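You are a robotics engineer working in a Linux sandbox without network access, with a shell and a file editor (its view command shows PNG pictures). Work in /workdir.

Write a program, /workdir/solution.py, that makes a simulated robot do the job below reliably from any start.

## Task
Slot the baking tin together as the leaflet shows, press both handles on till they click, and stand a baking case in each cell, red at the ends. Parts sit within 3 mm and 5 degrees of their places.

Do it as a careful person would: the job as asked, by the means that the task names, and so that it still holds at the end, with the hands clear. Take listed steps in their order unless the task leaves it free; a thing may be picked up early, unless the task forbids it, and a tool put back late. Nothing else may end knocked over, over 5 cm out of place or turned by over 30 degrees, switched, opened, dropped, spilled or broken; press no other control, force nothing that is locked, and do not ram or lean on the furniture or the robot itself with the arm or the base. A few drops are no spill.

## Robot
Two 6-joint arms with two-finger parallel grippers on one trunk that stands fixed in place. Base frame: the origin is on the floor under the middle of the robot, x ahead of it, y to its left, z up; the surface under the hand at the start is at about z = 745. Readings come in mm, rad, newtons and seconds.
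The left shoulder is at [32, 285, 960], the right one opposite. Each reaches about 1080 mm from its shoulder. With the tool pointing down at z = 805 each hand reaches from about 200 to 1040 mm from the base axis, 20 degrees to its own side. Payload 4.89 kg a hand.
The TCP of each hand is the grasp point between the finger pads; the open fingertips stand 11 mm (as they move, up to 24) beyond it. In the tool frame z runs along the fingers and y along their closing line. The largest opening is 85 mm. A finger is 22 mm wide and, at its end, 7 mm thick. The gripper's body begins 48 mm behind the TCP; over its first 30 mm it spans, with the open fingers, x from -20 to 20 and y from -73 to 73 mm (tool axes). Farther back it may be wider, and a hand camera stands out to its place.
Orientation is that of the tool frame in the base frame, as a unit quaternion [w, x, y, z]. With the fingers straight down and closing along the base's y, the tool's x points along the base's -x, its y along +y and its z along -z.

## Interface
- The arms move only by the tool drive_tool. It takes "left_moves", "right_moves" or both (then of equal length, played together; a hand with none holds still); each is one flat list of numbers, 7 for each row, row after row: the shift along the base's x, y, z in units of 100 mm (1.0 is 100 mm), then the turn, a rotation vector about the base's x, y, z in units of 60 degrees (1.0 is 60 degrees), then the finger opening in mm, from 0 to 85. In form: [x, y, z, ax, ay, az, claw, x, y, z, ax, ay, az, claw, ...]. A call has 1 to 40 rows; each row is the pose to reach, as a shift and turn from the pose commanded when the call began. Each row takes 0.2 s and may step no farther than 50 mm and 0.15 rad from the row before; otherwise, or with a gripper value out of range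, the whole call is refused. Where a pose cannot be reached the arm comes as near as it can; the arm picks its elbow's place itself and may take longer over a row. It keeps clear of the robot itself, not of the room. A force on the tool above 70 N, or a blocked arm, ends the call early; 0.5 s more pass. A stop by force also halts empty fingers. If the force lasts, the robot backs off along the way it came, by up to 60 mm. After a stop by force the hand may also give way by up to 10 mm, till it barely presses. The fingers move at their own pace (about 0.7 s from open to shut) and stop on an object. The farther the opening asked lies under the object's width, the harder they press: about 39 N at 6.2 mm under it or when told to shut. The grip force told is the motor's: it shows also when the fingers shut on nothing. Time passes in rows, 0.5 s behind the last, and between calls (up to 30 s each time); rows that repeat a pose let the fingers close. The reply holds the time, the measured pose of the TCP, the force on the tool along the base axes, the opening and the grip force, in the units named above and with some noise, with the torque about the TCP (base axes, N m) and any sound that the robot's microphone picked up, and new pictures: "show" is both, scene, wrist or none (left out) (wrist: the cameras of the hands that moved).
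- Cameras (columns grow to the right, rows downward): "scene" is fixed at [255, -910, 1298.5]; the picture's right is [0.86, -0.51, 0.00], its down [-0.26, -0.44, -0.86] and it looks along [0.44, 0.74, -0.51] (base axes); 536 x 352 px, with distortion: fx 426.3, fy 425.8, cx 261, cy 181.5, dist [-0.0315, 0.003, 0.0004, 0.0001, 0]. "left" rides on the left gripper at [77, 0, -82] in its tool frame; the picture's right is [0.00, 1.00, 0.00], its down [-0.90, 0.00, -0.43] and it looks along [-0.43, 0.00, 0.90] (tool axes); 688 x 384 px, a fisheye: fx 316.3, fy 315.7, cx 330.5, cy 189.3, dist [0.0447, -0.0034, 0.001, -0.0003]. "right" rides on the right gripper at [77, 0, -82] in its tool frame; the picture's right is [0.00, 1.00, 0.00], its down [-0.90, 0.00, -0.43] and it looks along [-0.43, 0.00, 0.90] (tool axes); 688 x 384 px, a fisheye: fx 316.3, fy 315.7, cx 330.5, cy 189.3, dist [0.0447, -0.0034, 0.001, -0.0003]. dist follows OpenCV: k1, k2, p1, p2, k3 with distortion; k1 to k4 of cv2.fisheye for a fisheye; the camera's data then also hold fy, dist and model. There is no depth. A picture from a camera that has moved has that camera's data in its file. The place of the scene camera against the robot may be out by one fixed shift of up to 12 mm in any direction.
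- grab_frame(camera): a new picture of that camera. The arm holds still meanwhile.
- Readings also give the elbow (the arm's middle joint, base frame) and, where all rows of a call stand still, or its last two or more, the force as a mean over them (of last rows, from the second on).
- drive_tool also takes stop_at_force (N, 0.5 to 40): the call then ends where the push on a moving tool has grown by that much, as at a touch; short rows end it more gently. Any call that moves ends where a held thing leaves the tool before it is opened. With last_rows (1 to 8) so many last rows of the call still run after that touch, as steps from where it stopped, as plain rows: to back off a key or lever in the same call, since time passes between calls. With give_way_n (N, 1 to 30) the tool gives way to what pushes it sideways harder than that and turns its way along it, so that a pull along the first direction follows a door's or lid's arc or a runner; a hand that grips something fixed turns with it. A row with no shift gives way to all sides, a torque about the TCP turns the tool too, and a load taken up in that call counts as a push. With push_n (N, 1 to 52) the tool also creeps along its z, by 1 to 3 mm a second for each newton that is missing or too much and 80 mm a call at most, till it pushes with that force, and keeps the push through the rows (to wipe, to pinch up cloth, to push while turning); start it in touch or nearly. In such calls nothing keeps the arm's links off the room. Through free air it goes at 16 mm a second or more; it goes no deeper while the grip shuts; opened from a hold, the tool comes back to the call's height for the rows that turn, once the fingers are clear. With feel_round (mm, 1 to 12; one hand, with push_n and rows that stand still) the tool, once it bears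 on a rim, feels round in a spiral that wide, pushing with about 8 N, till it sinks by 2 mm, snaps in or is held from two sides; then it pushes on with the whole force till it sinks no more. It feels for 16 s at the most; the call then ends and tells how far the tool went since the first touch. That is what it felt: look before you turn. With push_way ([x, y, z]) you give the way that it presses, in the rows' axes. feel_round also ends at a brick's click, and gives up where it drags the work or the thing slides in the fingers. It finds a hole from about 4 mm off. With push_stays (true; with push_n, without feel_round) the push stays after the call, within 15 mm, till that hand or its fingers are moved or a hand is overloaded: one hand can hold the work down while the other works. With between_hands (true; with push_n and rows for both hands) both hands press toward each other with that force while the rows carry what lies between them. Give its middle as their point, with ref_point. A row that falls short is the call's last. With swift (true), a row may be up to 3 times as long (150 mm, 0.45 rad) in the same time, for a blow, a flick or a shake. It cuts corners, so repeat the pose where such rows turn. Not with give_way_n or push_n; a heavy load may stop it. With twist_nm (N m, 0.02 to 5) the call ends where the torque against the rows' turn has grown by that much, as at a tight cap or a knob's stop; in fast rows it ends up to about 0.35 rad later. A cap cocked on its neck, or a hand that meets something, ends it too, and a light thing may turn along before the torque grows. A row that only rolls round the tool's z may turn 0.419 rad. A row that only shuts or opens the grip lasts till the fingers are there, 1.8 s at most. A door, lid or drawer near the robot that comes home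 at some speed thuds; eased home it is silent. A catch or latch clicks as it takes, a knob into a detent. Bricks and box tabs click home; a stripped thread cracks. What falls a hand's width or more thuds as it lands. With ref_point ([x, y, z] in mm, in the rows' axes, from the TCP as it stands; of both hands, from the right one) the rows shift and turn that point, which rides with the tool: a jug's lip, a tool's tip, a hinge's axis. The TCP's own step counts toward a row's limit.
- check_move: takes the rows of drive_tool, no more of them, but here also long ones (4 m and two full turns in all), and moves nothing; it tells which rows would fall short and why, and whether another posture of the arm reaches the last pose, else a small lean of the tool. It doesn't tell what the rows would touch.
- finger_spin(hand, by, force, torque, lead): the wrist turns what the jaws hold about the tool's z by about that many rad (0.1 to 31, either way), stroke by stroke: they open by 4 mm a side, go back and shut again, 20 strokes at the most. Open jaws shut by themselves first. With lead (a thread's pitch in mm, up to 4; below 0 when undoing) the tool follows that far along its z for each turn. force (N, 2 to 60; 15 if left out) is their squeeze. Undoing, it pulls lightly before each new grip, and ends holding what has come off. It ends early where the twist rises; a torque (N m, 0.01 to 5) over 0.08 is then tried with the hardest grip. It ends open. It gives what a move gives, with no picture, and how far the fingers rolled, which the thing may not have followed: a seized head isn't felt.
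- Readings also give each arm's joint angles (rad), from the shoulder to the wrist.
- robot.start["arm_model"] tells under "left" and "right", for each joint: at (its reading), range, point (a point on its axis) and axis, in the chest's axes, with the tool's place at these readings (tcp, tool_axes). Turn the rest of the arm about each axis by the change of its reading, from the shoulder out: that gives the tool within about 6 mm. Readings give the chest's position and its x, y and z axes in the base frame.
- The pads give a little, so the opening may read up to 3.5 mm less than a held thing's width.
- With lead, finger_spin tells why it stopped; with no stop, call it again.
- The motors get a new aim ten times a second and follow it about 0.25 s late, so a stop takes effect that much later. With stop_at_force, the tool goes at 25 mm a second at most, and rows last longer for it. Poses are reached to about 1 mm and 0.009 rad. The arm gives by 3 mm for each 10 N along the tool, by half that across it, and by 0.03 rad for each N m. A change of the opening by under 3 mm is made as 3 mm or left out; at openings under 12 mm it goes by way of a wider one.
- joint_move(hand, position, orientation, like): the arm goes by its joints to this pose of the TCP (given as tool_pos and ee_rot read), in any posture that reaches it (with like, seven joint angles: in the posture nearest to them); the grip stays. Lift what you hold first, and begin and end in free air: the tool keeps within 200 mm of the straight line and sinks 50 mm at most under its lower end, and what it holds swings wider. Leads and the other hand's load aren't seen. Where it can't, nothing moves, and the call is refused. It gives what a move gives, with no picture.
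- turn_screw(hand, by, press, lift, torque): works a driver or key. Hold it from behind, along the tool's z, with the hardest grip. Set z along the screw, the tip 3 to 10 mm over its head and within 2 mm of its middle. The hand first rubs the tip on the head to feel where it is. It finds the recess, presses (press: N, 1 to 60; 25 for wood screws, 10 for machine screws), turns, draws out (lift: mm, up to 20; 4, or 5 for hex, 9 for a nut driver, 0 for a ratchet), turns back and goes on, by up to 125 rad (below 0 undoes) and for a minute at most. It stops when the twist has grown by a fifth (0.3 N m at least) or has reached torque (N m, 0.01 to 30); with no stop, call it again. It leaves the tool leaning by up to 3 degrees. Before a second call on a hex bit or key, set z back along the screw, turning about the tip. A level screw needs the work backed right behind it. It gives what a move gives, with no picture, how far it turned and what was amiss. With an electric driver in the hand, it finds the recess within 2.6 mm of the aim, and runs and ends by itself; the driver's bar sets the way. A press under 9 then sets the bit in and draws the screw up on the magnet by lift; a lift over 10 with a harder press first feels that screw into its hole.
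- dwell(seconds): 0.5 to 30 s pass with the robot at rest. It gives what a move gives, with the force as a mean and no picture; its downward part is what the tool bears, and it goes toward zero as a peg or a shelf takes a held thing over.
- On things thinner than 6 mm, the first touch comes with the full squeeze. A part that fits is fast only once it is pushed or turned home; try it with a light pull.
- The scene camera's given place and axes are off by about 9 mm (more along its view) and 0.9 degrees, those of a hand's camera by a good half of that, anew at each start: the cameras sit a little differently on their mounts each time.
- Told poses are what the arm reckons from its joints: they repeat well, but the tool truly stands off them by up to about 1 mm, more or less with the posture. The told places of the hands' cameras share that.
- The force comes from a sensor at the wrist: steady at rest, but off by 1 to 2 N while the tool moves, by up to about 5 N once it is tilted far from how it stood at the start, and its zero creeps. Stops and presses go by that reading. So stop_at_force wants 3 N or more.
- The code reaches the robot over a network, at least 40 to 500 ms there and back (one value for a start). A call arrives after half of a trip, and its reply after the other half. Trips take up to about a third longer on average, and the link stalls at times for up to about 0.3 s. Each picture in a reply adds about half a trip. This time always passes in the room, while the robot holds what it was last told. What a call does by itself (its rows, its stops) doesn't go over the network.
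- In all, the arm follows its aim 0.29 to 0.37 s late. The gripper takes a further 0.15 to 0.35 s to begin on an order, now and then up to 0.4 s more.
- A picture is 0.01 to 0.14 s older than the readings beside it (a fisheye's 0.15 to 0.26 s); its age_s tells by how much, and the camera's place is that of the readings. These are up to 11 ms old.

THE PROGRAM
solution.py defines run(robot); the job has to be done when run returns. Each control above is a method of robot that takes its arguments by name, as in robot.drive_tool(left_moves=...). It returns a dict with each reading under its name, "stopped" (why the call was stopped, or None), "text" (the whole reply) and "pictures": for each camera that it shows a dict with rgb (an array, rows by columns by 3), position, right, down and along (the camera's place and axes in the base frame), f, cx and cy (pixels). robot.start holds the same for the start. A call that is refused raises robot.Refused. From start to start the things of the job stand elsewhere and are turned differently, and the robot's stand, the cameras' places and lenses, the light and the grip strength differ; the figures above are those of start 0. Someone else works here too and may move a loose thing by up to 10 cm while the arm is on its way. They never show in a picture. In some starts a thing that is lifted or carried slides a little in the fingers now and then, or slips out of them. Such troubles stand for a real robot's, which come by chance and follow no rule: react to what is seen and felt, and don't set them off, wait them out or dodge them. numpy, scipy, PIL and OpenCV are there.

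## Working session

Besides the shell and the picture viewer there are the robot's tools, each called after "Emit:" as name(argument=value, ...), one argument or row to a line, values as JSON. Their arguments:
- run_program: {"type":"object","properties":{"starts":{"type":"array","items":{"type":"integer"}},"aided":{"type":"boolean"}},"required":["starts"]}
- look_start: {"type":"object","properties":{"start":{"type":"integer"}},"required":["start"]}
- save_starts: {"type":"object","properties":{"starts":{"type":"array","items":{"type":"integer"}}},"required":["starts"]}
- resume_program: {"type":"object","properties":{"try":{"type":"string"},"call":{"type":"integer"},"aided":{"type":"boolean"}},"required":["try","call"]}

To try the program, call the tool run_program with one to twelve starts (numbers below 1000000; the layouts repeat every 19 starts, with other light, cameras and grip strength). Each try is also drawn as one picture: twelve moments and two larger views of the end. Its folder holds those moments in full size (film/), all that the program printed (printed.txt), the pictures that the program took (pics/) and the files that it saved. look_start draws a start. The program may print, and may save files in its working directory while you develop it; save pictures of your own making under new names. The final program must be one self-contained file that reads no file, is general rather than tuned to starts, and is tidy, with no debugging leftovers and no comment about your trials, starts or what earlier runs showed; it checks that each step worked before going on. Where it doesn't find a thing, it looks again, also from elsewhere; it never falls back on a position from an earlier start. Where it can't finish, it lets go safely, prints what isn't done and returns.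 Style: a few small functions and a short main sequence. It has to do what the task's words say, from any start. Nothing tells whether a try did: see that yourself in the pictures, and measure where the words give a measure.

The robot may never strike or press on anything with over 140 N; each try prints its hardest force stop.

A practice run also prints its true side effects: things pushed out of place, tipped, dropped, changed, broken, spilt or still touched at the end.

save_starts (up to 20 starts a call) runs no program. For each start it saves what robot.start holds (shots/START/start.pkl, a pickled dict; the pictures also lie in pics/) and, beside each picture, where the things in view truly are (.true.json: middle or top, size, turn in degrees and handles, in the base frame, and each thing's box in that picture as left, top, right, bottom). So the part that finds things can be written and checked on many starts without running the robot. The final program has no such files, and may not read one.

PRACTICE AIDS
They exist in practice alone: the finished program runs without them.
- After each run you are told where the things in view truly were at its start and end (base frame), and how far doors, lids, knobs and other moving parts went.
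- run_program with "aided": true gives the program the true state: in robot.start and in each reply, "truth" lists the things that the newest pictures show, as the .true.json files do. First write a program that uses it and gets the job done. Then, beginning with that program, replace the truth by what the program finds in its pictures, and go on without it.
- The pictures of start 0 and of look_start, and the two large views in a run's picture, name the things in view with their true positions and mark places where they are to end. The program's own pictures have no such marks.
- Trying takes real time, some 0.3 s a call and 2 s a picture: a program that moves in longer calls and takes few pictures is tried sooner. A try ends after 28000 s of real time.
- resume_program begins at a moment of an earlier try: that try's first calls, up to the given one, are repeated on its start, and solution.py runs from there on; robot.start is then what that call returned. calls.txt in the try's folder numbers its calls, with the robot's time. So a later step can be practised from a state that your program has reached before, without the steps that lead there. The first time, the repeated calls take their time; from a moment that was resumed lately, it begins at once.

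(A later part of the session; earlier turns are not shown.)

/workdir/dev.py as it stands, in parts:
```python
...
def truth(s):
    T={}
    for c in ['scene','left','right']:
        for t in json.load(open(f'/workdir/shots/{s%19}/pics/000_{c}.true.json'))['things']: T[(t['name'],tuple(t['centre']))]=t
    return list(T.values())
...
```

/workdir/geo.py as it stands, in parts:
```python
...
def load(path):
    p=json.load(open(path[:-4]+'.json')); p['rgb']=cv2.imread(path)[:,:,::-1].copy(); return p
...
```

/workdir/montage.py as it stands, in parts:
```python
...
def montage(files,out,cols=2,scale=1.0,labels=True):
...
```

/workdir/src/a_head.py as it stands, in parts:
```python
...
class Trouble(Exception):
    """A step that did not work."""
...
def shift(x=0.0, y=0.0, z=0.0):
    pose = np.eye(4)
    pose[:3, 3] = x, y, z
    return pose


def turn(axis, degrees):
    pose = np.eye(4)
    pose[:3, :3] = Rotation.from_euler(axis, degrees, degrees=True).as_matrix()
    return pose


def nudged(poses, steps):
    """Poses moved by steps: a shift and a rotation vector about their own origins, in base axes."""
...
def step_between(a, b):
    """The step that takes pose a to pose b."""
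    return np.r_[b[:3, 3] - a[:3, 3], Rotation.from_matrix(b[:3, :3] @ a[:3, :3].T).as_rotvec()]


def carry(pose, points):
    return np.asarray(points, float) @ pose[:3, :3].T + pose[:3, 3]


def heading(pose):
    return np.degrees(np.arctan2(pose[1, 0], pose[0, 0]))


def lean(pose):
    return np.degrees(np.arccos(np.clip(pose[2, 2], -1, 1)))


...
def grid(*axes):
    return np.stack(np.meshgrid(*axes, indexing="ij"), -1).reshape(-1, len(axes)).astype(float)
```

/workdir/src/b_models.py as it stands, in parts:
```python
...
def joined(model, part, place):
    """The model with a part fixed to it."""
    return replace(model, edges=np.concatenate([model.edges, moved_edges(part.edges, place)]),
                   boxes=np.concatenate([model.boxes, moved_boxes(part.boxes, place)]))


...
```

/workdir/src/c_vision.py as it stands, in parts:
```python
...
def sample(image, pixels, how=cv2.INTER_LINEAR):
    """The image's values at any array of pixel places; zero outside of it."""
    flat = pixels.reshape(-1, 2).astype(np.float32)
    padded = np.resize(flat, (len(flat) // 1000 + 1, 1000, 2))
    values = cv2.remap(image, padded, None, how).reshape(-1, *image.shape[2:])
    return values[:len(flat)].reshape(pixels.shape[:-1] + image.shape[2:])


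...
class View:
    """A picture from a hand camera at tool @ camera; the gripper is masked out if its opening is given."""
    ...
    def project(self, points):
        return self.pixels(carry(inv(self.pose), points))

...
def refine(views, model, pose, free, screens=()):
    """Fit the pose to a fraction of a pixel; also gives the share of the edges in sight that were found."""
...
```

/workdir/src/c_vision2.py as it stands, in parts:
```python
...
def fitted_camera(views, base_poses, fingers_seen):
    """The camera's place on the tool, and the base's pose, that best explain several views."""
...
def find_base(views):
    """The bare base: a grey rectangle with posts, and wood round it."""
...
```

```bash
cd /workdir; cat dev.py; cat tmp/t3.py; cat tmp/t6.py; cat solution.py; cat montage.py
```

```text
import pickle,glob,json,time,sys
sys.path.insert(0,"/workdir")
for _f in sorted(glob.glob('/workdir/src/[a-c]_*.py')): exec(compile(open(_f).read(),_f,'exec'))
from montage import montage
np.set_printoptions(precision=2,suppress=True,linewidth=160)
def mountof(v): return nudged(np.eye(4),v)
def toolpose(r,h):
    T=shift(*r[h+'_tool_pos']); q=r[h+'_ee_rot']; T[:3,:3]=Rotation.from_quat([*q[1:],q[0]]).as_matrix(); return T
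CAM=shift(77,0,-82); CAM[:3,:3]=Rotation.from_matrix(np.c_[[0,1,0],[-.903,0,-.43],[-.43,0,.903]]).as_matrix()
def fileview(path,mount=np.eye(4),gap=85,white=(-.04,0)):
    p=json.load(open(path[:-4]+'.json')); p['rgb']=cv2.imread(path)[:,:,::-1].copy()
    T=shift(*p['position']); T[:3,:3]=Rotation.from_matrix(np.c_[p['right'],p['down'],p['along']]).as_matrix()
    return View(p,T@inv(CAM),CAM@mount,gap,white)
def draw(view,items,scale=2,crop=None,g=.7):
    im=(255*(view.picture['rgb'][:,:,::-1]/255.)**g*(0.75+.25*view.clear[...,None])).astype(np.uint8)
    im=cv2.resize(im,None,fx=scale,fy=scale,interpolation=cv2.INTER_CUBIC); allp=[]
    for k,(m,pose) in enumerate(items):
        eye=carry(inv(pose),view.pose[:3,3]); e=m.edges
        e=e[np.einsum('nkc,nc->nk',e[:,2:],eye-e[:,0]).max(1)>0]; e=e[~hidden(eye,e[:,0],m.boxes)]
        uv=(view.project(carry(pose,e[:,0]))+.5)*scale-.5; allp.append(uv)
        for u,v in uv: cv2.circle(im,(int(u*16),int(v*16)),10,[(0,255,0),(255,0,255),(255,255,0),(0,128,255)][k%4],-1,cv2.LINE_8,4)
    if crop:
        c=np.concatenate(allp); c=((c.min(0)+c.max(0))/2).astype(int); w,h=crop
        x=np.clip(c[0]-w//2,0,im.shape[1]-w);y=np.clip(c[1]-h//2,0,im.shape[0]-h); im=im[y:y+h,x:x+w]
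    return im
def ps(p): return '(%.2f %.2f %.2f | yaw %.2f lean %.2f)'%(*p[:3,3],heading(p),lean(p))
M0={'right':mountof([-1.32,3.69,0.23,-0.0061,0.0021,-0.0068]),'left':mountof([1.04,3.22,5.30,-0.0098,0.0078,0.0045])}
def truth(s):
    T={}
    for c in ['scene','left','right']:
        for t in json.load(open(f'/workdir/shots/{s%19}/pics/000_{c}.true.json'))['things']: T[(t['name'],tuple(t['centre']))]=t
    return list(T.values())
def toldpose(p):
    T=shift(*p['position']); T[:3,:3]=Rotation.from_matrix(np.c_[p['right'],p['down'],p['along']]).as_matrix(); return T
def logviews(log,tag,h,cam=None,white=(-.04,0)):
    return [View(P[h],toolpose(r,h),CAM if cam is None else cam,r[h+'_finger_gap'],white) for t,P,r in log if t==tag and h in P]
exec(open('/workdir/dev.py').read())
CAL={};ims=[]
for s in [0,4,7,8,10,11,15]:
    log=pickle.load(open(f'runs/005_start{s}/log.pkl','rb')); T=truth(s); b=[t for t in T if t['name']=='tin base'][0]
    print(s,b['centre'],b['yaw'])
    for h in ['left','right']:
        V=logviews(log,'over',h)
        grey, wood = (plan_of(V, [view.colour(name) for view in V], TABLE) for name in ("grey", "wood"))
        if h=='left': ims.append((np.dstack([grey,grey,wood])*255).astype(np.uint8))
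        F=footprints(grey - wood, (272, 156), 20, 3, 0.5)
        print('   ',[(f[:2,3].tolist(),round(float(r[1]),2),round(float(colour_share(V,BASE,r[0])),2)) for f in F for r in [fit(V, BASE, [f @ shift(z=TABLE + z) for z in (-15, 0, 15)], UPRIGHT)]])
        q,tin=find_base(V)
        V=logviews(log,'cal',h); cam=CAM
        FV=[View(v.picture,np.eye(4),cam,None,v.white) for v in V]
        pf,qf=fit(FV,FINGERS,[shift(*d) for d in grid(*[range(-12,13,4)]*3)],FREE); seen=inv(cam)@pf
        P=[refine([v],BASE,fit([v],BASE,[tin],UPRIGHT)[0],FREE)[0] for v in V]
        for k in range(2):
            cam,p,res=fitted_camera(V,P,seen)
            V=logviews(log,'cal',h,cam)
            P=[refine([v],BASE,p,FREE)[0] for v in V]
            pf,qf=refine([View(v.picture,np.eye(4),cam,None,v.white) for v in V],FINGERS,np.eye(4),FREE); seen=inv(cam)@pf
        st=step_between(CAM,cam); p,q=refine(V,BASE,p,UPRIGHT)
        per=np.array([step_between(p,refine([v],BASE,p,FLAT)[0])[[0,1,5]]*[1,1,120] for v in V])
        W=[]
        for v in V:
            v.white=(0,0); at=v.project(carry(p,BASE.body)); tt=sample(np.dstack(v.tints()),at); W+=list(tt[(tt[:,2]<5.45)&(sample(v.clear,at)>.9)])
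        w=np.median(W,0)[:2]
        print('   ',h,st[:3],'res %.2f'%res,ps(p),'%.2f'%q,'spread',abs(per).max(0),'fing %.2f'%qf,step_between(np.eye(4),pf)*[1,1,1,1e3,1e3,1e3])
        CAL[s,h]=(cam,p,w)
pickle.dump(CAL,open('tmp/cal.pkl','wb')); montage(ims,'tmp/a.png',3)
exec(open('/workdir/dev.py').read())
CAL=pickle.load(open('tmp/cal.pkl','rb')); ims=[]
for s in map(int,sys.argv[2:]):
    log=pickle.load(open(f'runs/005_start{s}/log.pkl','rb')); T=truth(s)
    for h,models in [('left',[(LONG_WALL,4),(LONG_DIVIDER,3)]),('right',[(HANDLE,4),(CREAM_CASE,7),(RED_CASE,5)])]:
        if h[0] not in sys.argv[1]: continue
        cam,p,w=CAL[s,h]; V=logviews(log,'over',h,cam,w); items=[]
        for m,n in models:
            t=time.time(); F=find_parts(V,m,p[2,3],n); out=[]
            for q,c,pose in F:
                mid=carry(pose,[0,0,28 if 'case' in m.name else 22]); d=min(norm(mid-t_['centre']) for t_ in T)
                out.append('%.2f/%.2f[%s z%.0f l%.0f]'%(q,c,'%.1f'%d if d<15 else '%.0f,%.0f'%tuple(mid[:2]),pose[2,3],lean(pose)))
                items.append((m,pose))
            print(s,m.name[:9],' '.join(out),'%.0fs'%(time.time()-t))
        ims.append(draw(V[2],items,1.3))
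montage(ims,'tmp/a.png',2)
import numpy as np, pickle
from scipy.spatial.transform import Rotation as Rot
DOWN=Rot.from_quat([0,1,0,0])
def rot_of(q): return Rot.from_quat([q[1],q[2],q[3],q[0]])
def yawR(deg,tilt=0): return Rot.from_euler('z',deg,degrees=True)*Rot.from_euler('y',-tilt,degrees=True)*DOWN
def campose(cam,yaw,tilt):
    R=yawR(yaw,tilt); return np.array(cam,float)-R.apply([77,0,-82]),R
def aim(t,d,yaw,tilt):
    R=yawR(yaw,tilt); return campose(np.array(t)-d*R.apply([-0.43,0,0.903]),yaw,tilt)
def run(robot):
    S={'r':robot.start}; log=[]
    def go(show,tag,**T):
        r=S['r'];D={}
        for h,(p,R) in T.items(): D[h]=(p-r[h+'_tool_pos'],(R*rot_of(r[h+'_ee_rot']).inv()).as_rotvec())
        n=max(int(np.ceil(max(np.linalg.norm(d)/48,np.linalg.norm(w)/.145))) for d,w in D.values())
        kw={h+'_moves':[float(v) for i in list(range(1,n+1))+[n,n] for v in [*(d*i/n/100),*(w*i/n/np.radians(60)),85]] for h,(d,w) in D.items()}
        r=S['r']=robot.drive_tool(**kw,show='wrist' if show else 'none')
        for h,(p,R) in T.items():
            e=np.linalg.norm(p-r[h+'_tool_pos'])
            if e>3 or r['stopped']: print(tag,h,'short',e.round(1),r['stopped'])
        if show: log.append((tag,{h:r['pictures'][h] for h in T},{k:v for k,v in r.items() if k not in('pictures',)}))
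    for x,y,tilt in [(470,400,-15),(470,220,-15),(660,300,-22)]:
        go(1,'over',left=campose([x,y,1130],0,tilt),right=campose([x,-y,1130],0,tilt))
    b=[t for t in robot.start['truth'] if t['name']=='tin base'][0]; c=np.array(b['centre'])-[0,0,15]
    park={'left':campose([430,480,1130],0,0),'right':campose([430,-480,1130],0,0)}
    go(0,'park',**park)
    for h in ['left','right']:
        for yaw,tilt,d in [(0,15,310),(80,-5,290),(0,-25,330),(-80,-5,290)]:
            go(1,'cal',**{h:aim(c,d,yaw,tilt)})
        go(0,'park',**{h:park[h]})
    pickle.dump(log,open('log.pkl','wb'))
import sys,cv2,numpy as np
def montage(files,out,cols=2,scale=1.0,labels=True):
    ims=[]
    for f in files:
        im=cv2.imread(f) if isinstance(f,str) else f
        if scale!=1: im=cv2.resize(im,None,fx=scale,fy=scale,interpolation=cv2.INTER_CUBIC if scale>1 else cv2.INTER_AREA)
        if labels and isinstance(f,str): 
            im=im.copy(); cv2.putText(im,f[-32:],(3,12),0,0.4,(0,255,255),1)
        ims.append(im)
    h=max(i.shape[0] for i in ims);w=max(i.shape[1] for i in ims)
    rows=(len(ims)+cols-1)//cols
    M=np.zeros((rows*h,cols*w,3),np.uint8)
    for k,i in enumerate(ims): M[k//cols*h:k//cols*h+i.shape[0],k%cols*w:k%cols*w+i.shape[1]]=i
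    cv2.imwrite(out,M)
if __name__=='__main__':
    montage(sys.argv[4:],sys.argv[1],int(sys.argv[2]),float(sys.argv[3]))
```

View /workdir/start0/pics/000_scene.png

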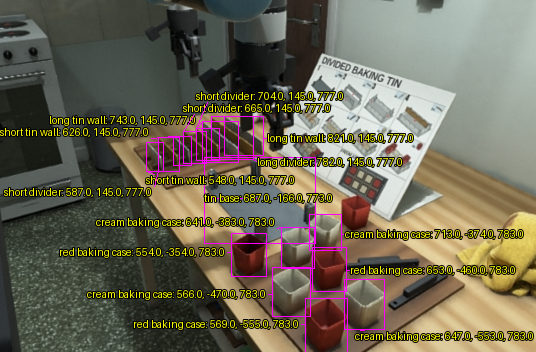

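```bash
cd /workdir; ls runs/002_start0/pics runs/005_start0/pics; python3 - <<'E'
exec(open('/workdir/dev.py').read())
for t in truth(0): print(t)
ims=[]
for s in [0,8]:
    log=pickle.load(open(f'runs/005_start{s}/log.pkl','rb'))
    for h in ['left','right']:
        for t,P,r in log[:3]: ims.append(P[h]['rgb'][:,:,::-1].copy())
montage(ims,'tmp/a.png',3,0.9)
E
```

```text
runs/002_start0/pics:
000_left.json
000_left.png
000_right.json
000_right.png
000_scene.json
000_scene.png
003_right.json
003_right.png
006_right.json
006_right.png
008_right.json
008_right.png
010_right.json
010_right.png
013_right.json
013_right.png
016_right.json
016_right.png
019_right.json
019_right.png
021_right.json
021_right.png
023_right.json
023_right.png
027_right.json
027_right.png
030_right.json
030_right.png
034_left.json
034_left.png
036_left.json
036_left.png
038_left.json
038_left.png
041_left.json
041_left.png

runs/005_start0/pics:
000_left.json
000_left.png
000_right.json
000_right.png
000_scene.json
000_scene.png
001_left.json
001_left.png
001_right.json
001_right.png
002_left.json
002_left.png
002_right.json
002_right.png
003_left.json
003_left.png
003_right.json
003_right.png
006_left.json
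006_left.png
008_left.json
008_left.png
009_left.json
009_left.png
011_left.json
011_left.png
014_right.json
014_right.png
015_right.json
015_right.png
017_right.json
017_right.png
018_right.json
018_right.png
{'name': 'tin base', 'centre': [687.0, -166.0, 773.0], 'size': [272.0, 156.0, 56.0], 'yaw': -92.0, 'tilt': 0, 'foot_top_z': [745.0, 801.0], 'box': [358, 127, 575, 264]}
{'name': 'long tin wall', 'centre': [743.0, 145.0, 777.0], 'size': [226.0, 3.0, 44.0], 'yaw': -90.0, 'tilt': 0, 'foot_top_z': [755.0, 799.0], 'box': [569, 219, 666, 246]}
{'name': 'long tin wall', 'centre': [821.0, 145.0, 777.0], 'size': [226.0, 3.0, 44.0], 'yaw': -90.0, 'tilt': 0, 'foot_top_z': [755.0, 799.0], 'box': [551, 252, 649, 287]}
{'name': 'short tin wall', 'centre': [548.0, 145.0, 777.0], 'size': [110.0, 3.0, 44.0], 'yaw': -90.0, 'tilt': 0, 'foot_top_z': [755.0, 799.0], 'box': [631, 108, 689, 127]}
{'name': 'short tin wall', 'centre': [626.0, 145.0, 777.0], 'size': [110.0, 3.0, 44.0], 'yaw': -90.0, 'tilt': 0, 'foot_top_z': [755.0, 799.0], 'box': [618, 159, 674, 174]}
{'name': 'long divider', 'centre': [782.0, 145.0, 777.0], 'size': [260.0, 3.0, 44.0], 'yaw': -90.0, 'tilt': 0, 'foot_top_z': [755.0, 799.0], 'box': [552, 235, 662, 269]}
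{'name': 'short divider', 'centre': [587.0, 145.0, 777.0], 'size': [144.0, 3.0, 44.0], 'yaw': -90.0, 'tilt': 0, 'foot_top_z': [755.0, 799.0], 'box': [618, 133, 687, 152]}
{'name': 'short divider', 'centre': [665.0, 145.0, 777.0], 'size': [144.0, 3.0, 44.0], 'yaw': -90.0, 'tilt': 0, 'foot_top_z': [755.0, 799.0], 'box': [604, 182, 671, 197]}
{'name': 'short divider', 'centre': [704.0, 145.0, 777.0], 'size': [144.0, 3.0, 44.0], 'yaw': -90.0, 'tilt': 0, 'foot_top_z': [755.0, 799.0], 'box': [595, 202, 663, 222]}
{'name': 'red baking case', 'centre': [554.0, -354.0, 783.0], 'size': [47.0, 47.0, 56.0], 'yaw': 13.0, 'tilt': 0, 'foot_top_z': [755.0, 811.0], 'box': [288, 61, 349, 119]}
{'name': 'red baking case', 'centre': [653.0, -460.0, 783.0], 'size': [47.0, 47.0, 56.0], 'yaw': 74.0, 'tilt': 0, 'foot_top_z': [755.0, 811.0], 'box': [196, 149, 250, 211]}
{'name': 'cream baking case', 'centre': [566.0, -470.0, 783.0], 'size': [47.0, 47.0, 56.0], 'yaw': -85.0, 'tilt': 0, 'foot_top_z': [755.0, 811.0], 'box': [169, 76, 237, 133]}
{'name': 'cream baking case', 'centre': [641.0, -383.0, 783.0], 'size': [47.0, 47.0, 56.0], 'yaw': -91.0, 'tilt': 0, 'foot_top_z': [755.0, 811.0], 'box': [265, 142, 314, 199]}
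{'name': 'cream baking case', 'centre': [647.0, -553.0, 783.0], 'size': [47.0, 47.0, 56.0], 'yaw': -88.0, 'tilt': 0, 'foot_top_z': [755.0, 811.0], 'box': [120, 149, 180, 202]}
{'name': 'cream baking case', 'centre': [713.0, -374.0, 783.0], 'size': [47.0, 47.0, 56.0], 'yaw': -161.0, 'tilt': 0, 'foot_top_z': [755.0, 811.0], 'box': [274, 196, 326, 259]}
{'name': 'red baking case', 'centre': [569.0, -555.0, 783.0], 'size': [47.0, 47.0, 56.0], 'yaw': -91.0, 'tilt': 0, 'foot_top_z': [755.0, 811.0], 'box': [101, 84, 168, 139]}
```

View /workdir/tmp/a.png

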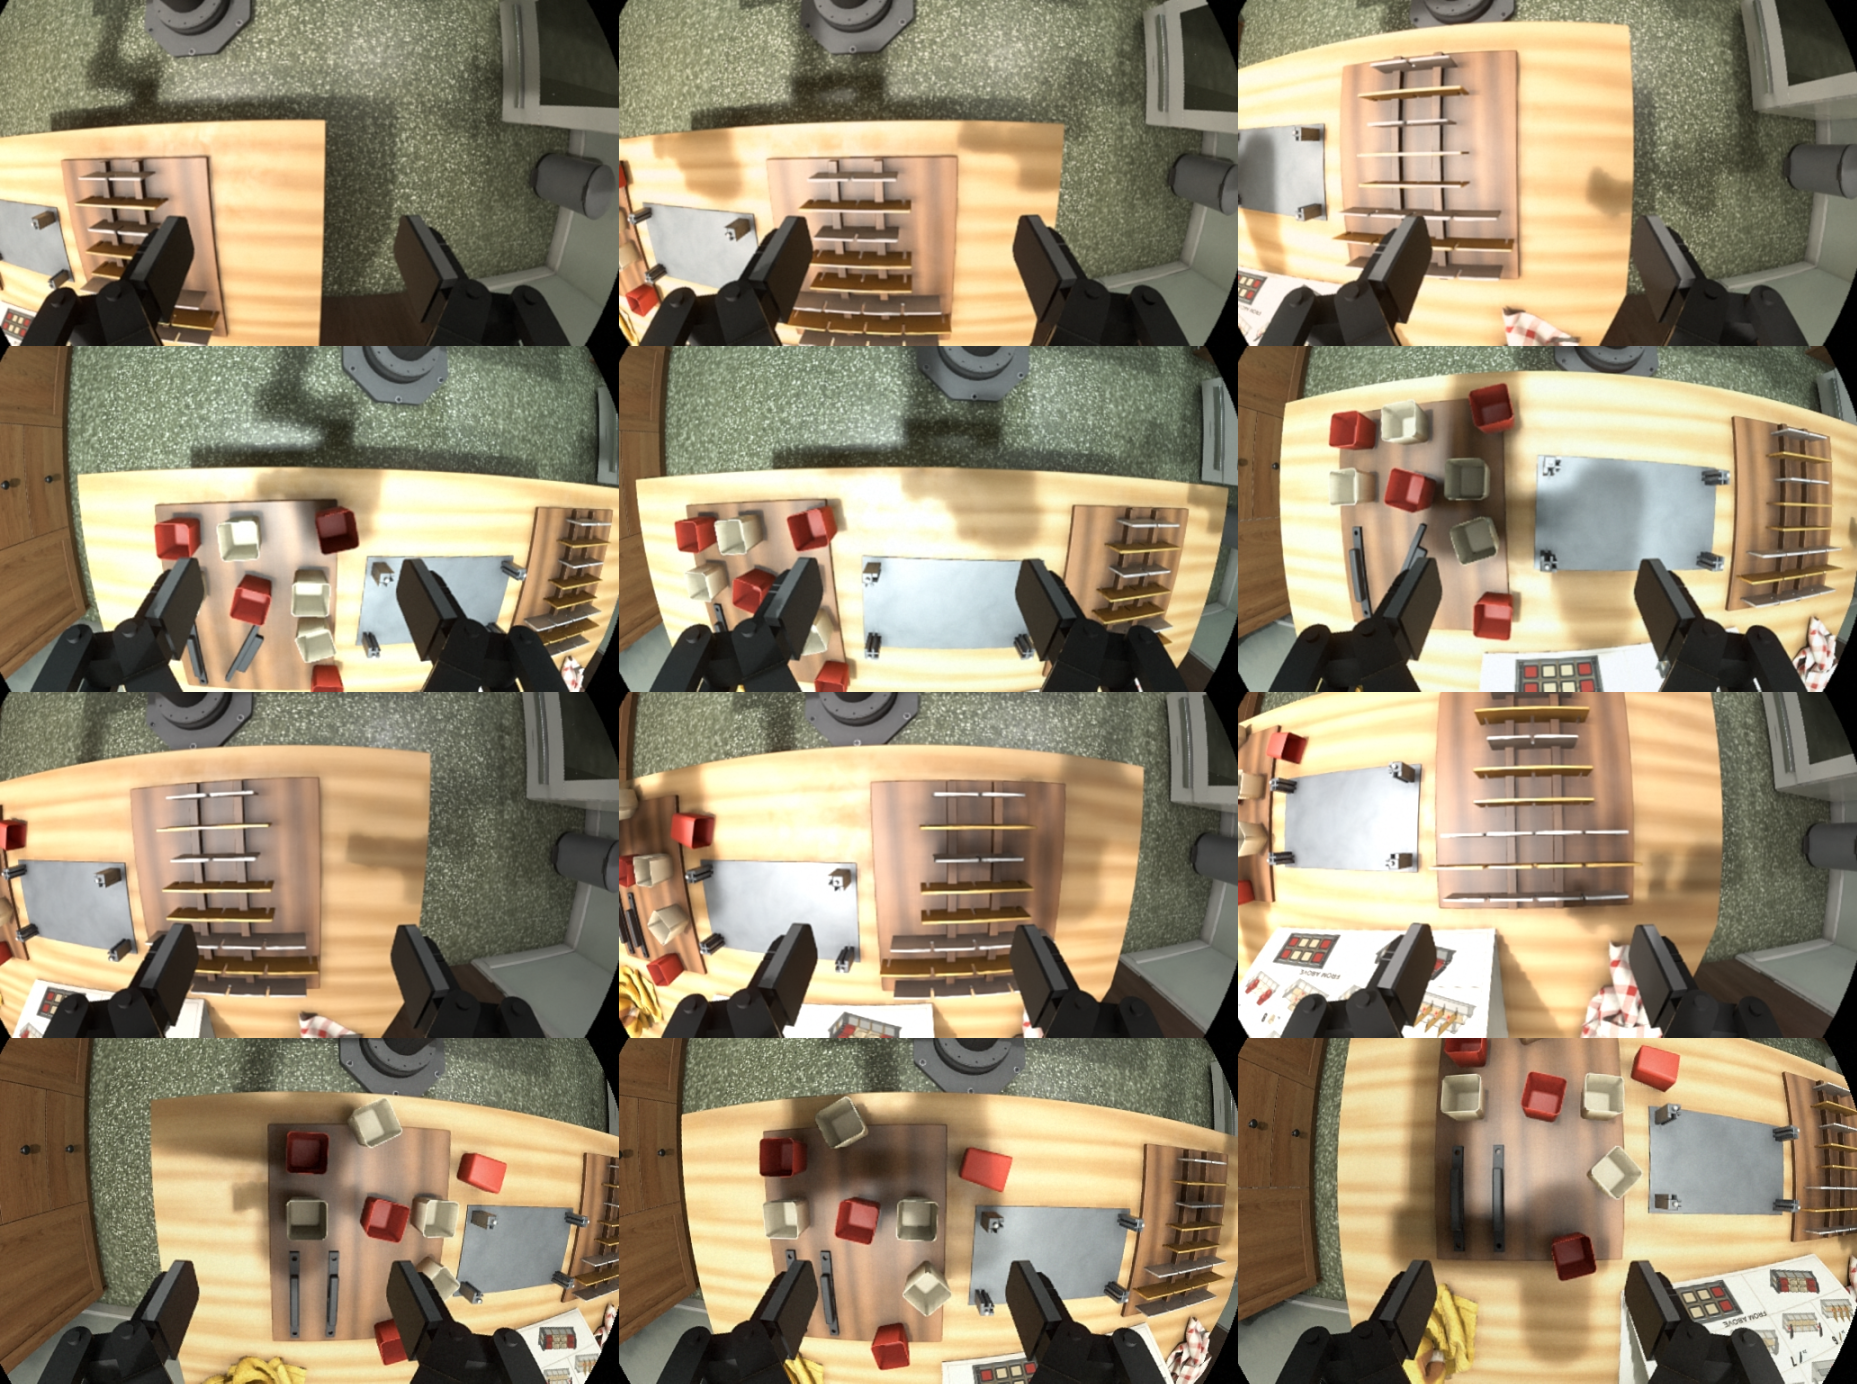

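```bash
cd /workdir; python3 - <<'E'
exec(open('/workdir/dev.py').read())
st=pickle.load(open('shots/0/start.pkl','rb'))
print(st.keys()); am=st['arm_model']['left']
print(am if not isinstance(am,dict) else {k:v for k,v in am.items()})
print(st['text'][:300])
for s in range(19):
    T=truth(s); b=[t for t in T if t['name']=='tin base'][0]
    P=shift(*b['centre'])@turn('z',b['yaw'])
    pts=carry(P,[(0,62,0),(0,-62,0),(120,0,0),(-120,0,0)])[:,:2]
    pl=np.array([t['centre'][:2] for t in T if 'wall' in t['name'] or 'divider' in t['name']])
    cs=np.array([t['centre'][:2] for t in T if 'case' in t['name']])
    L,R=np.array([32,285]),np.array([32,-285])
    d=lambda p,s:'%.0f-%.0f'%(norm(p-s,axis=1).min(),norm(p-s,axis=1).max())
    st=pickle.load(open(f'shots/{s}/start.pkl','rb'))
    print(s,b['centre'][:2],b['yaw'],'tin L',d(pts,L),'R',d(pts,R),'| rack',pl[:,0].min(),pl[:,0].max(),pl[:,1].mean().round(),'L',d(pl,L),'| cases R',d(cs,R),cs.min(0),cs.max(0),'chest',st['chest position'] if 'chest position' in st else '')
E
```

```text
dict_keys(['stopped', 'text', 'time', 'left_tool_pos', 'left_ee_rot', 'left_contact_force', 'left_wrist_torque', 'left_finger_gap', 'left_gripper_force', 'left_joint angles', 'left_elbow', 'right_tool_pos', 'right_ee_rot', 'right_contact_force', 'right_wrist_torque', 'right_finger_gap', 'right_gripper_force', 'right_joint angles', 'right_elbow', 'chest position', 'chest axes', 'pictures', 'arm_model'])
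{'at': [0.20316, 0.42481, 0.0, 1.43798, 1.86331, 1.57045, 0.20351], 'range': [[-2.96706, 2.96706], [-1.65806, 1.95477], [0.0, 0.0], [0.03491, 2.86234], [-1.15192, 4.76475], [-2.96706, 2.96706], [-3.05433, 3.05433]], 'point': [[60.0, 420.0, 0.0], [32.2, 284.8, 0.0], [32.2, 284.8, 0.0], [230.2, 377.8, 387.2], [597.8, 302.1, 274.3], [572.2, 177.7, 274.3], [670.2, 157.4, 174.4]], 'axis': [[0.0, 0.0, -1.0], [0.2018, 0.9794, 0.0], [0.0, 0.0, 0.0], [0.2018, 0.9794, 0.0], [-0.2018, -0.9794, 0.0], [0.9794, -0.2018, 0.0004], [-0.0003, 0.0005, 1.0]], 'slides': [False, False, False, False, False, False, False], 'tcp': [670.2, 157.4, 32.3], 'tool_axes': [[-1.0, -0.0003, -0.0003], [-0.0003, 1.0, -0.0005], [0.0003, -0.0005, -1.0]]}
time: 0.0
left_tool_pos: [670.2, 157.5, 992.3]
left_ee_rot: [0.0, 0.0, 1.0, 0.0]
left_contact_force: [0.0, 0.0, 0.0]
left_wrist_torque: [0.0, 0.0, 0.0]
left_finger_gap: 85.2
left_gripper_force: 0.1
left_joint angles: [0.202, 0.424, 0.0, 1.438, 1.864, 1.571, 0.204]
left_elbow: [229.9, 378.1, 1347.0]

0 [687.0, -166.0] -92.0 tin L 738-866 R 605-726 | rack 548.0 821.0 145.0 L 535-801 | cases R 527-687 [ 554. -555.] [ 713. -354.] chest [-0.1, 0.0, 959.8]
1 [563.0, -4.0] 180.0 tin L 502-712 R 498-709 | rack 400.0 672.0 295.0 L 368-640 | cases R 369-560 [ 401. -390.] [ 590. -189.] chest [-0.2, -0.1, 960.0]
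2 [608.0, -116.0] -37.0 tin L 582-822 R 537-679 | rack 498.0 771.0 195.0 L 475-744 | cases R 452-655 [ 482. -506.] [ 684. -332.] chest [0.2, 0.0, 960.0]
3 [483.0, 40.0] 115.0 tin L 423-614 R 495-617 | rack 399.0 672.0 345.0 L 372-643 | cases R 355-542 [ 385. -350.] [ 564. -170.] chest [-0.0, -0.1, 960.1]
4 [667.0, -9.0] -100.0 tin L 640-760 R 634-765 | rack 499.0 772.0 295.0 L 467-740 | cases R 464-647 [ 495. -390.] [ 677. -165.] chest [-0.2, -0.1, 959.9]
5 [502.0, -61.0] -173.0 tin L 503-676 R 409-636 | rack 399.0 672.0 245.0 L 369-641 | cases R 384-545 [ 413. -440.] [ 577. -241.] chest [-0.0, -0.2, 960.0]
6 [579.0, -4.0] 151.0 tin L 499-739 R 557-689 | rack 449.0 722.0 295.0 L 417-690 | cases R 434-592 [ 464. -408.] [ 623. -235.] chest [-0.1, 0.1, 960.0]
7 [525.0, 9.0] 171.0 tin L 454-679 R 488-671 | rack 400.0 672.0 310.0 L 370-640 | cases R 347-562 [ 365. -410.] [ 589. -162.] chest [-0.1, -0.1, 960.1]
8 [616.0, 1.0] -91.0 tin L 594-708 R 596-713 | rack 449.0 722.0 299.0 L 417-690 | cases R 397-613 [ 429. -385.] [ 639. -129.] chest [0.1, 0.0, 960.1]
9 [565.0, -4.0] -92.0 tin L 551-668 R 550-670 | rack 452.0 724.0 324.0 L 423-692 | cases R 395-592 [ 426. -405.] [ 623. -205.] chest [0.1, 0.0, 960.0]
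10 [588.0, -76.0] 19.0 tin L 597-743 R 474-714 | rack 448.0 721.0 195.0 L 426-695 | cases R 409-592 [ 439. -490.] [ 623. -292.] chest [-0.1, -0.0, 959.9]
11 [469.0, -104.0] 3.0 tin L 507-676 R 362-587 | rack 348.0 621.0 195.0 L 329-596 | cases R 300-495 [ 331. -502.] [ 527. -261.] chest [-0.0, -0.1, 960.1]
12 [635.0, 47.0] -84.0 tin L 594-712 R 632-746 | rack 501.0 773.0 352.0 L 472-745 | cases R 484-653 [ 515. -351.] [ 677. -143.] chest [-0.0, 0.1, 959.9]
13 [700.0, -60.0] -90.0 tin L 697-814 R 646-764 | rack 548.0 821.0 245.0 L 518-790 | cases R 531-710 [ 560. -464.] [ 742. -231.] chest [0.0, -0.1, 960.1]
14 [685.0, -115.0] -19.0 tin L 649-883 R 579-778 | rack 549.0 822.0 195.0 L 525-795 | cases R 500-697 [ 530. -490.] [ 727. -291.] chest [0.1, 0.2, 960.1]
15 [712.0, 36.0] -6.0 tin L 608-841 R 652-857 | rack 549.0 822.0 295.0 L 517-790 | cases R 510-697 [ 527. -374.] [ 727. -164.] chest [0.1, -0.1, 959.9]
16 [601.0, -12.0] 10.0 tin L 552-741 R 517-747 | rack 502.0 773.0 314.0 L 472-741 | cases R 483-629 [ 510. -390.] [ 660. -193.] chest [-0.1, -0.1, 960.0]
17 [533.0, -7.0] 174.0 tin L 473-691 R 480-675 | rack 399.0 671.0 286.0 L 367-639 | cases R 369-574 [ 400. -392.] [ 597. -181.] chest [-0.1, 0.1, 959.8]
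18 [596.0, -101.0] -15.0 tin L 572-798 R 497-697 | rack 501.0 773.0 198.0 L 480-745 | cases R 484-646 [ 502. -483.] [ 677. -313.] chest [0.1, -0.1, 960.1]
```

```bash
cd /workdir; cat > src/d_hands.py <<'E'
# ---------------------------------------------------------------- the hands

DOWN = turn("y", 180)
OPEN, SHUT = 85.0, 0.0
CLEAR = 125.0   # the TCP's height over the table at which whatever it holds passes over everything


def pointing(yaw=0.0, tilt=0.0):
    """The tool's orientation: fingers down, tipped away from the camera's side by tilt, turned by yaw."""
    return turn("z", yaw) @ turn("y", -tilt) @ DOWN


def path(start, end, pace=45.0):
    """Evenly spaced poses up to end, turning by way of the camera on the robot's side."""
    a, b = step_between(DOWN, start), step_between(DOWN, end)
    count = np.ceil(max(norm((b - a)[:3]) / pace, norm((b - a)[3:]) / min(0.14, pace / 150), 1e-3))
    return list(nudged(DOWN, np.linspace(a, b, int(count) + 1)[1:]))


class Hand:
    """One arm with its gripper and camera. Both hands share one dict of the latest readings."""

    def __init__(self, robot, side, readings):
        self.robot, self.side, self.readings = robot, side, readings
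        self.sign, self.claw, self.white = 1 if side == "left" else -1, OPEN, (-0.04, 0.0)
        picture = robot.start["pictures"][side]
        told = shift(*picture["position"])
        told[:3, :3] = Rotation.from_matrix(np.c_[picture["right"], picture["down"], picture["along"]]).as_matrix()
        self.camera = inv(self.pose) @ told
        self.shoulder = carry(shift(*readings["chest position"]), robot.start["arm_model"][side]["point"][1])

    @property
    def pose(self):
        pose = shift(*self.readings[self.side + "_tool_pos"])
        pose[:3, :3] = Rotation.from_quat(np.roll(self.readings[self.side + "_ee_rot"], -1)).as_matrix()
        return pose

    @property
    def gap(self):
        return self.readings[self.side + "_finger_gap"]

    def rows(self, poses):
        steps = [step_between(self.pose, pose) / np.repeat((100, np.pi / 3), 3) for pose in poses]
        return {self.side + "_moves": [float(value) for step in steps for value in (*step, self.claw)]}

    def drive(self, poses, **options):
        """Play the poses as rows; gives the reason if the move was stopped."""
        for first in range(0, len(poses), 40):
            self.readings.update(self.robot.drive_tool(**self.rows(poses[first:first + 40]), **options))
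            if self.readings["stopped"]:
                return self.readings["stopped"]
        return None

    def go(self, *targets, pace=45.0, **options):
        """Move through free air and come to rest."""
        poses = [self.pose]
        for target in targets:
            poses += path(poses[-1], target, pace)
        stopped = self.drive(poses[1:] + poses[-1:] * 2, **options)
        if stopped:
            raise Trouble(f"the {self.side} hand was stopped: {stopped}")

    def travel(self, target, height, **options):
        """Go up to at least that height, across and down to the target."""
        ends = [self.pose, target.copy()]
        for end in ends:
            end[2, 3] = max(end[2, 3], height)
        self.go(*ends, target, **options)

    def settle(self, target, pace=45.0):
        """Go to the target and correct until the readings agree with it."""
        for _ in range(4):
            self.go(target, pace=pace)
            miss = step_between(self.pose, target)
            if norm(miss[:3]) < 0.5 and norm(miss[3:]) < 0.005:
                return
        if norm(miss[:3]) > 2 or norm(miss[3:]) > 0.02:
            raise Trouble(f"the {self.side} hand cannot reach {target[:3, 3].round()}")

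    def feel(self, target, force, pace=1.5):
        """Creep towards the target until the tool meets that force; gives the distance left."""
        self.drive(path(self.pose, target, pace), stop_at_force=force)
        return norm(step_between(self.pose, target)[:3])

    def grip(self, claw):
        self.claw = claw
        self.drive([self.pose] * 4)

    def picture(self):
        self.readings.update(picture=self.robot.grab_frame(camera=self.side)["pictures"][self.side])
        return View(self.readings["picture"], self.pose, self.camera, self.gap, self.white)

    def look(self, point, distance, yaw=0.0, tilt=0.0, height=0.0):
        """A picture with the point in its middle, or as near to that as the arm reaches."""
        tool = pointing(yaw, tilt)
        lens = tool @ self.camera
        self.travel(shift(*(point - lens[:3, 3] - distance * lens[:3, 2])) @ tool, height)
        return self.picture()

    def park(self):
        self.claw = OPEN
        self.travel(shift(480, 500 * self.sign, 1040) @ DOWN, 1000)
E
cat > src/e_task.py <<'E'
# ---------------------------------------------------------------- the job

def overview(hand):
    """Pictures of this hand's half of the table."""
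    views = []
    for x, y, tilt in ((470, 400, -15), (470, 220, -15), (660, 300, -22)):
        tool = pointing(0, tilt)
        hand.travel(shift(*((x, y * hand.sign, 1130) - (tool @ hand.camera)[:3, 3])) @ tool, 0)
        views.append(hand.picture())
    return views


def calibrate(hand, base):
    """Find how the camera sits on the tool from the fingers and from views round the base; gives the base's pose."""
    middle = carry(base, (0, 0, 13))
    views = [hand.look(middle, *view) for view in ((310, 0, 15), (290, 80, -5), (330, 0, -25), (290, -80, -5))]
    seeds = [shift(*offset) for offset in grid(*[range(-12, 13, 4)] * 3)]
    poses = [fit([view], BASE, [base], UPRIGHT)[0] for view in views]
    for _ in range(2):
        fingers, _ = fit([View(v.picture, np.eye(4), hand.camera, None, v.white) for v in views], FINGERS, seeds, FREE)
        poses = [refine([view], BASE, pose, FREE)[0] for view, pose in zip(views, poses)]
        hand.camera, base, miss = fitted_camera(views, poses, inv(hand.camera) @ fingers)
        views = [View(v.picture, v.tool, hand.camera, v.gap, (0, 0)) for v in views]
        poses, seeds = [base] * len(views), [np.eye(4)]
        tints = np.concatenate([sample(np.dstack((*v.tints(), v.clear)), v.project(carry(base, BASE.body))) for v in views])
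        hand.white = np.median(tints[(tints[:, 2] < 5.45) & (tints[:, 3] > 0.9), :2], 0)
        for view in views:
            view.white = hand.white
    base, share = refine(views, BASE, base, UPRIGHT)
    print(hand.side, "calibrated", step_between(np.eye(4), inv(hand.camera) @ hand.camera), miss, share, ps(base))
    return base


def ps(p): return '(%.2f %.2f %.2f | yaw %.2f lean %.2f)' % (*p[:3, 3], heading(p), lean(p))


def facing(yaw, period=180):
    """The equivalent heading nearest to straight ahead."""
    return (yaw + period / 2) % period - period / 2


STEPS = ([(LONG_WALL, shift(0, y, FLOOR)) for y in (-POST_Y, POST_Y)]
         + [(SHORT_WALL, shift(x, 0, FLOOR) @ turn("z", 90)) for x in (-POST_X, POST_X)]
         + [(LONG_DIVIDER, shift(0, 0, FLOOR))]
         + [(SHORT_DIVIDER, shift(x, 0, FLOOR) @ turn("z", 90)) for x in CROSSINGS])


def run(robot):
    readings = dict(robot.start)
    left, right = (Hand(robot, side, readings) for side in ("left", "right"))
    right.park()
    score, base = find_base(overview(left))
    print(score, ps(base))
    base = calibrate(left, base)
    table = base[2, 3]
    hand, tin = left, BASE
    names = {LONG_WALL: 'long tin wall', SHORT_WALL: 'short tin wall', LONG_DIVIDER: 'long divider', SHORT_DIVIDER: 'short divider'}
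    things = list(TRUTH)
    for model, place in STEPS:
        t = min((t for t in things if t['name'] == names[model]), key=lambda t: t['centre'][0]); things.remove(t)
        pose = shift(*t['centre'][:2], table + BOARD) @ turn('z', facing(t['yaw']))
        yaw = heading(pose)
        hand.claw = OPEN
        views = [hand.look(carry(pose, (0, y, 30)), 230, yaw, tilt, table + CLEAR) for y, tilt in ((-50, 0), (50, 0))]
        pose, share = fit(views, model, [pose], UPRIGHT, blurs=(3, 1.5, 1))
        print(model.name, t['centre'], t['yaw'], ps(pose), share)
        offset = -31 if model is SHORT_DIVIDER else 0
        grasp = pose @ shift(offset, 0, PLATE_HEIGHT + 4) @ DOWN
        hand.claw = 24
        hand.travel(shift(z=35) @ grasp, table + CLEAR - 20)
        hand.settle(shift(z=35) @ grasp)
        print(' down', hand.feel(grasp, 6, 4))
        hand.settle(grasp)
        hand.grip(SHUT)
        held = inv(hand.pose) @ pose
        print(' gap', hand.gap, readings[hand.side + '_contact_force'], ps(held))
        hand.picture()
        hand.go(shift(z=70) @ hand.pose, pace=8)
        print(' lifted', hand.gap, readings[hand.side + '_contact_force'])
        hand.picture()
        if abs(heading(base @ place)) > 90:
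            place = place @ turn('z', 180)
        goal = base @ place @ inv(held)
        hand.travel(shift(z=75) @ goal @ shift(50), table + CLEAR, pace=25)
        view = hand.picture()
        new, share = refine([view], tin, base, FLAT, [(hand.pose @ held, model.boxes)])
        print(' tin', ps(new), share)
        base = new
        goal = base @ place @ inv(held)
        hand.go(shift(z=75) @ goal, pace=20)
        hand.settle(shift(z=PEG_TOP + 2) @ goal, 10)
        hand.picture()
        left_ = hand.feel(shift(z=-3) @ goal, 8)
        print(' inserted', left_, step_between(goal, hand.pose).round(3), readings[hand.side + '_contact_force'], readings[hand.side + '_wrist_torque'], readings['stopped'])
        if left_ > 6:
            left_ = hand.feel(shift(z=-3) @ goal, 20)
            print(' inserted', left_, step_between(goal, hand.pose).round(3), readings[hand.side + '_contact_force'], readings[hand.side + '_wrist_torque'], readings['stopped'])
        hand.grip(16)
        hand.go(shift(z=75) @ goal, pace=10)
        tin = joined(tin, model, place)
    hand.claw = OPEN
    hand.look(carry(base, (0, 0, 30)), 260, 0, 0, table + CLEAR)
E
cat > devtail.py <<'E'


# ---- DEV ONLY
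import pickle as _pickle, time as _time, traceback as _tb, json as _json, glob as _glob
_run = run
np.set_printoptions(precision=2, suppress=True, linewidth=160)
LOG = []
class _Spy:
    def __init__(self, robot):
        self._r, self.start, self.Refused = robot, robot.start, robot.Refused
        LOG.append(('start', {}, robot.start))
    def __getattr__(self, name):
        f = getattr(self._r, name)
        def call(**kw):
            r = f(**kw); LOG.append((name, kw, r)); return r
        return call
def run(robot):
    global TRUTH
    TRUTH = robot.start.get('truth')
    t = _time.time()
    try:
        _run(_Spy(robot))
    except Exception:
        print(_tb.format_exc())
    finally:
        _pickle.dump(LOG, open('log.pkl', 'wb'))
        print('calls', len(LOG) - 1, 'real', round(_time.time() - t), 'cpu', round(_time.process_time()))
E
cat > build.sh <<'E'
#!/bin/bash
# build.sh [final]
cd /workdir
python3 - "$1" <<'P'
import glob,sys
s="\n\n".join(open(f).read().rstrip("\n")+"\n" for f in sorted(glob.glob("src/*.py")))
if sys.argv[1]!="final": s+=open("devtail.py").read()
open("solution.py","w").write(s); compile(s,"solution.py","exec"); print(len(s.splitlines()),"lines")
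P
E
chmod +x build.sh; ./build.sh; python3 - <<'E'
import json,glob
for s in range(19):
    T={}
    for c in ['scene','left','right']:
        for t in json.load(open(f'/workdir/shots/{s}/pics/000_{c}.true.json'))['things']: T[(t['name'],tuple(t['centre']))]=t
    print(s,len(T),end='; ')
E
```

```text
723 lines
0 16; 1 16; 2 16; 3 16; 4 16; 5 16; 6 16; 7 16; 8 16; 9 16; 10 16; 11 16; 12 16; 13 16; 14 16; 15 16; 16 16; 17 16; 18 16; 
```

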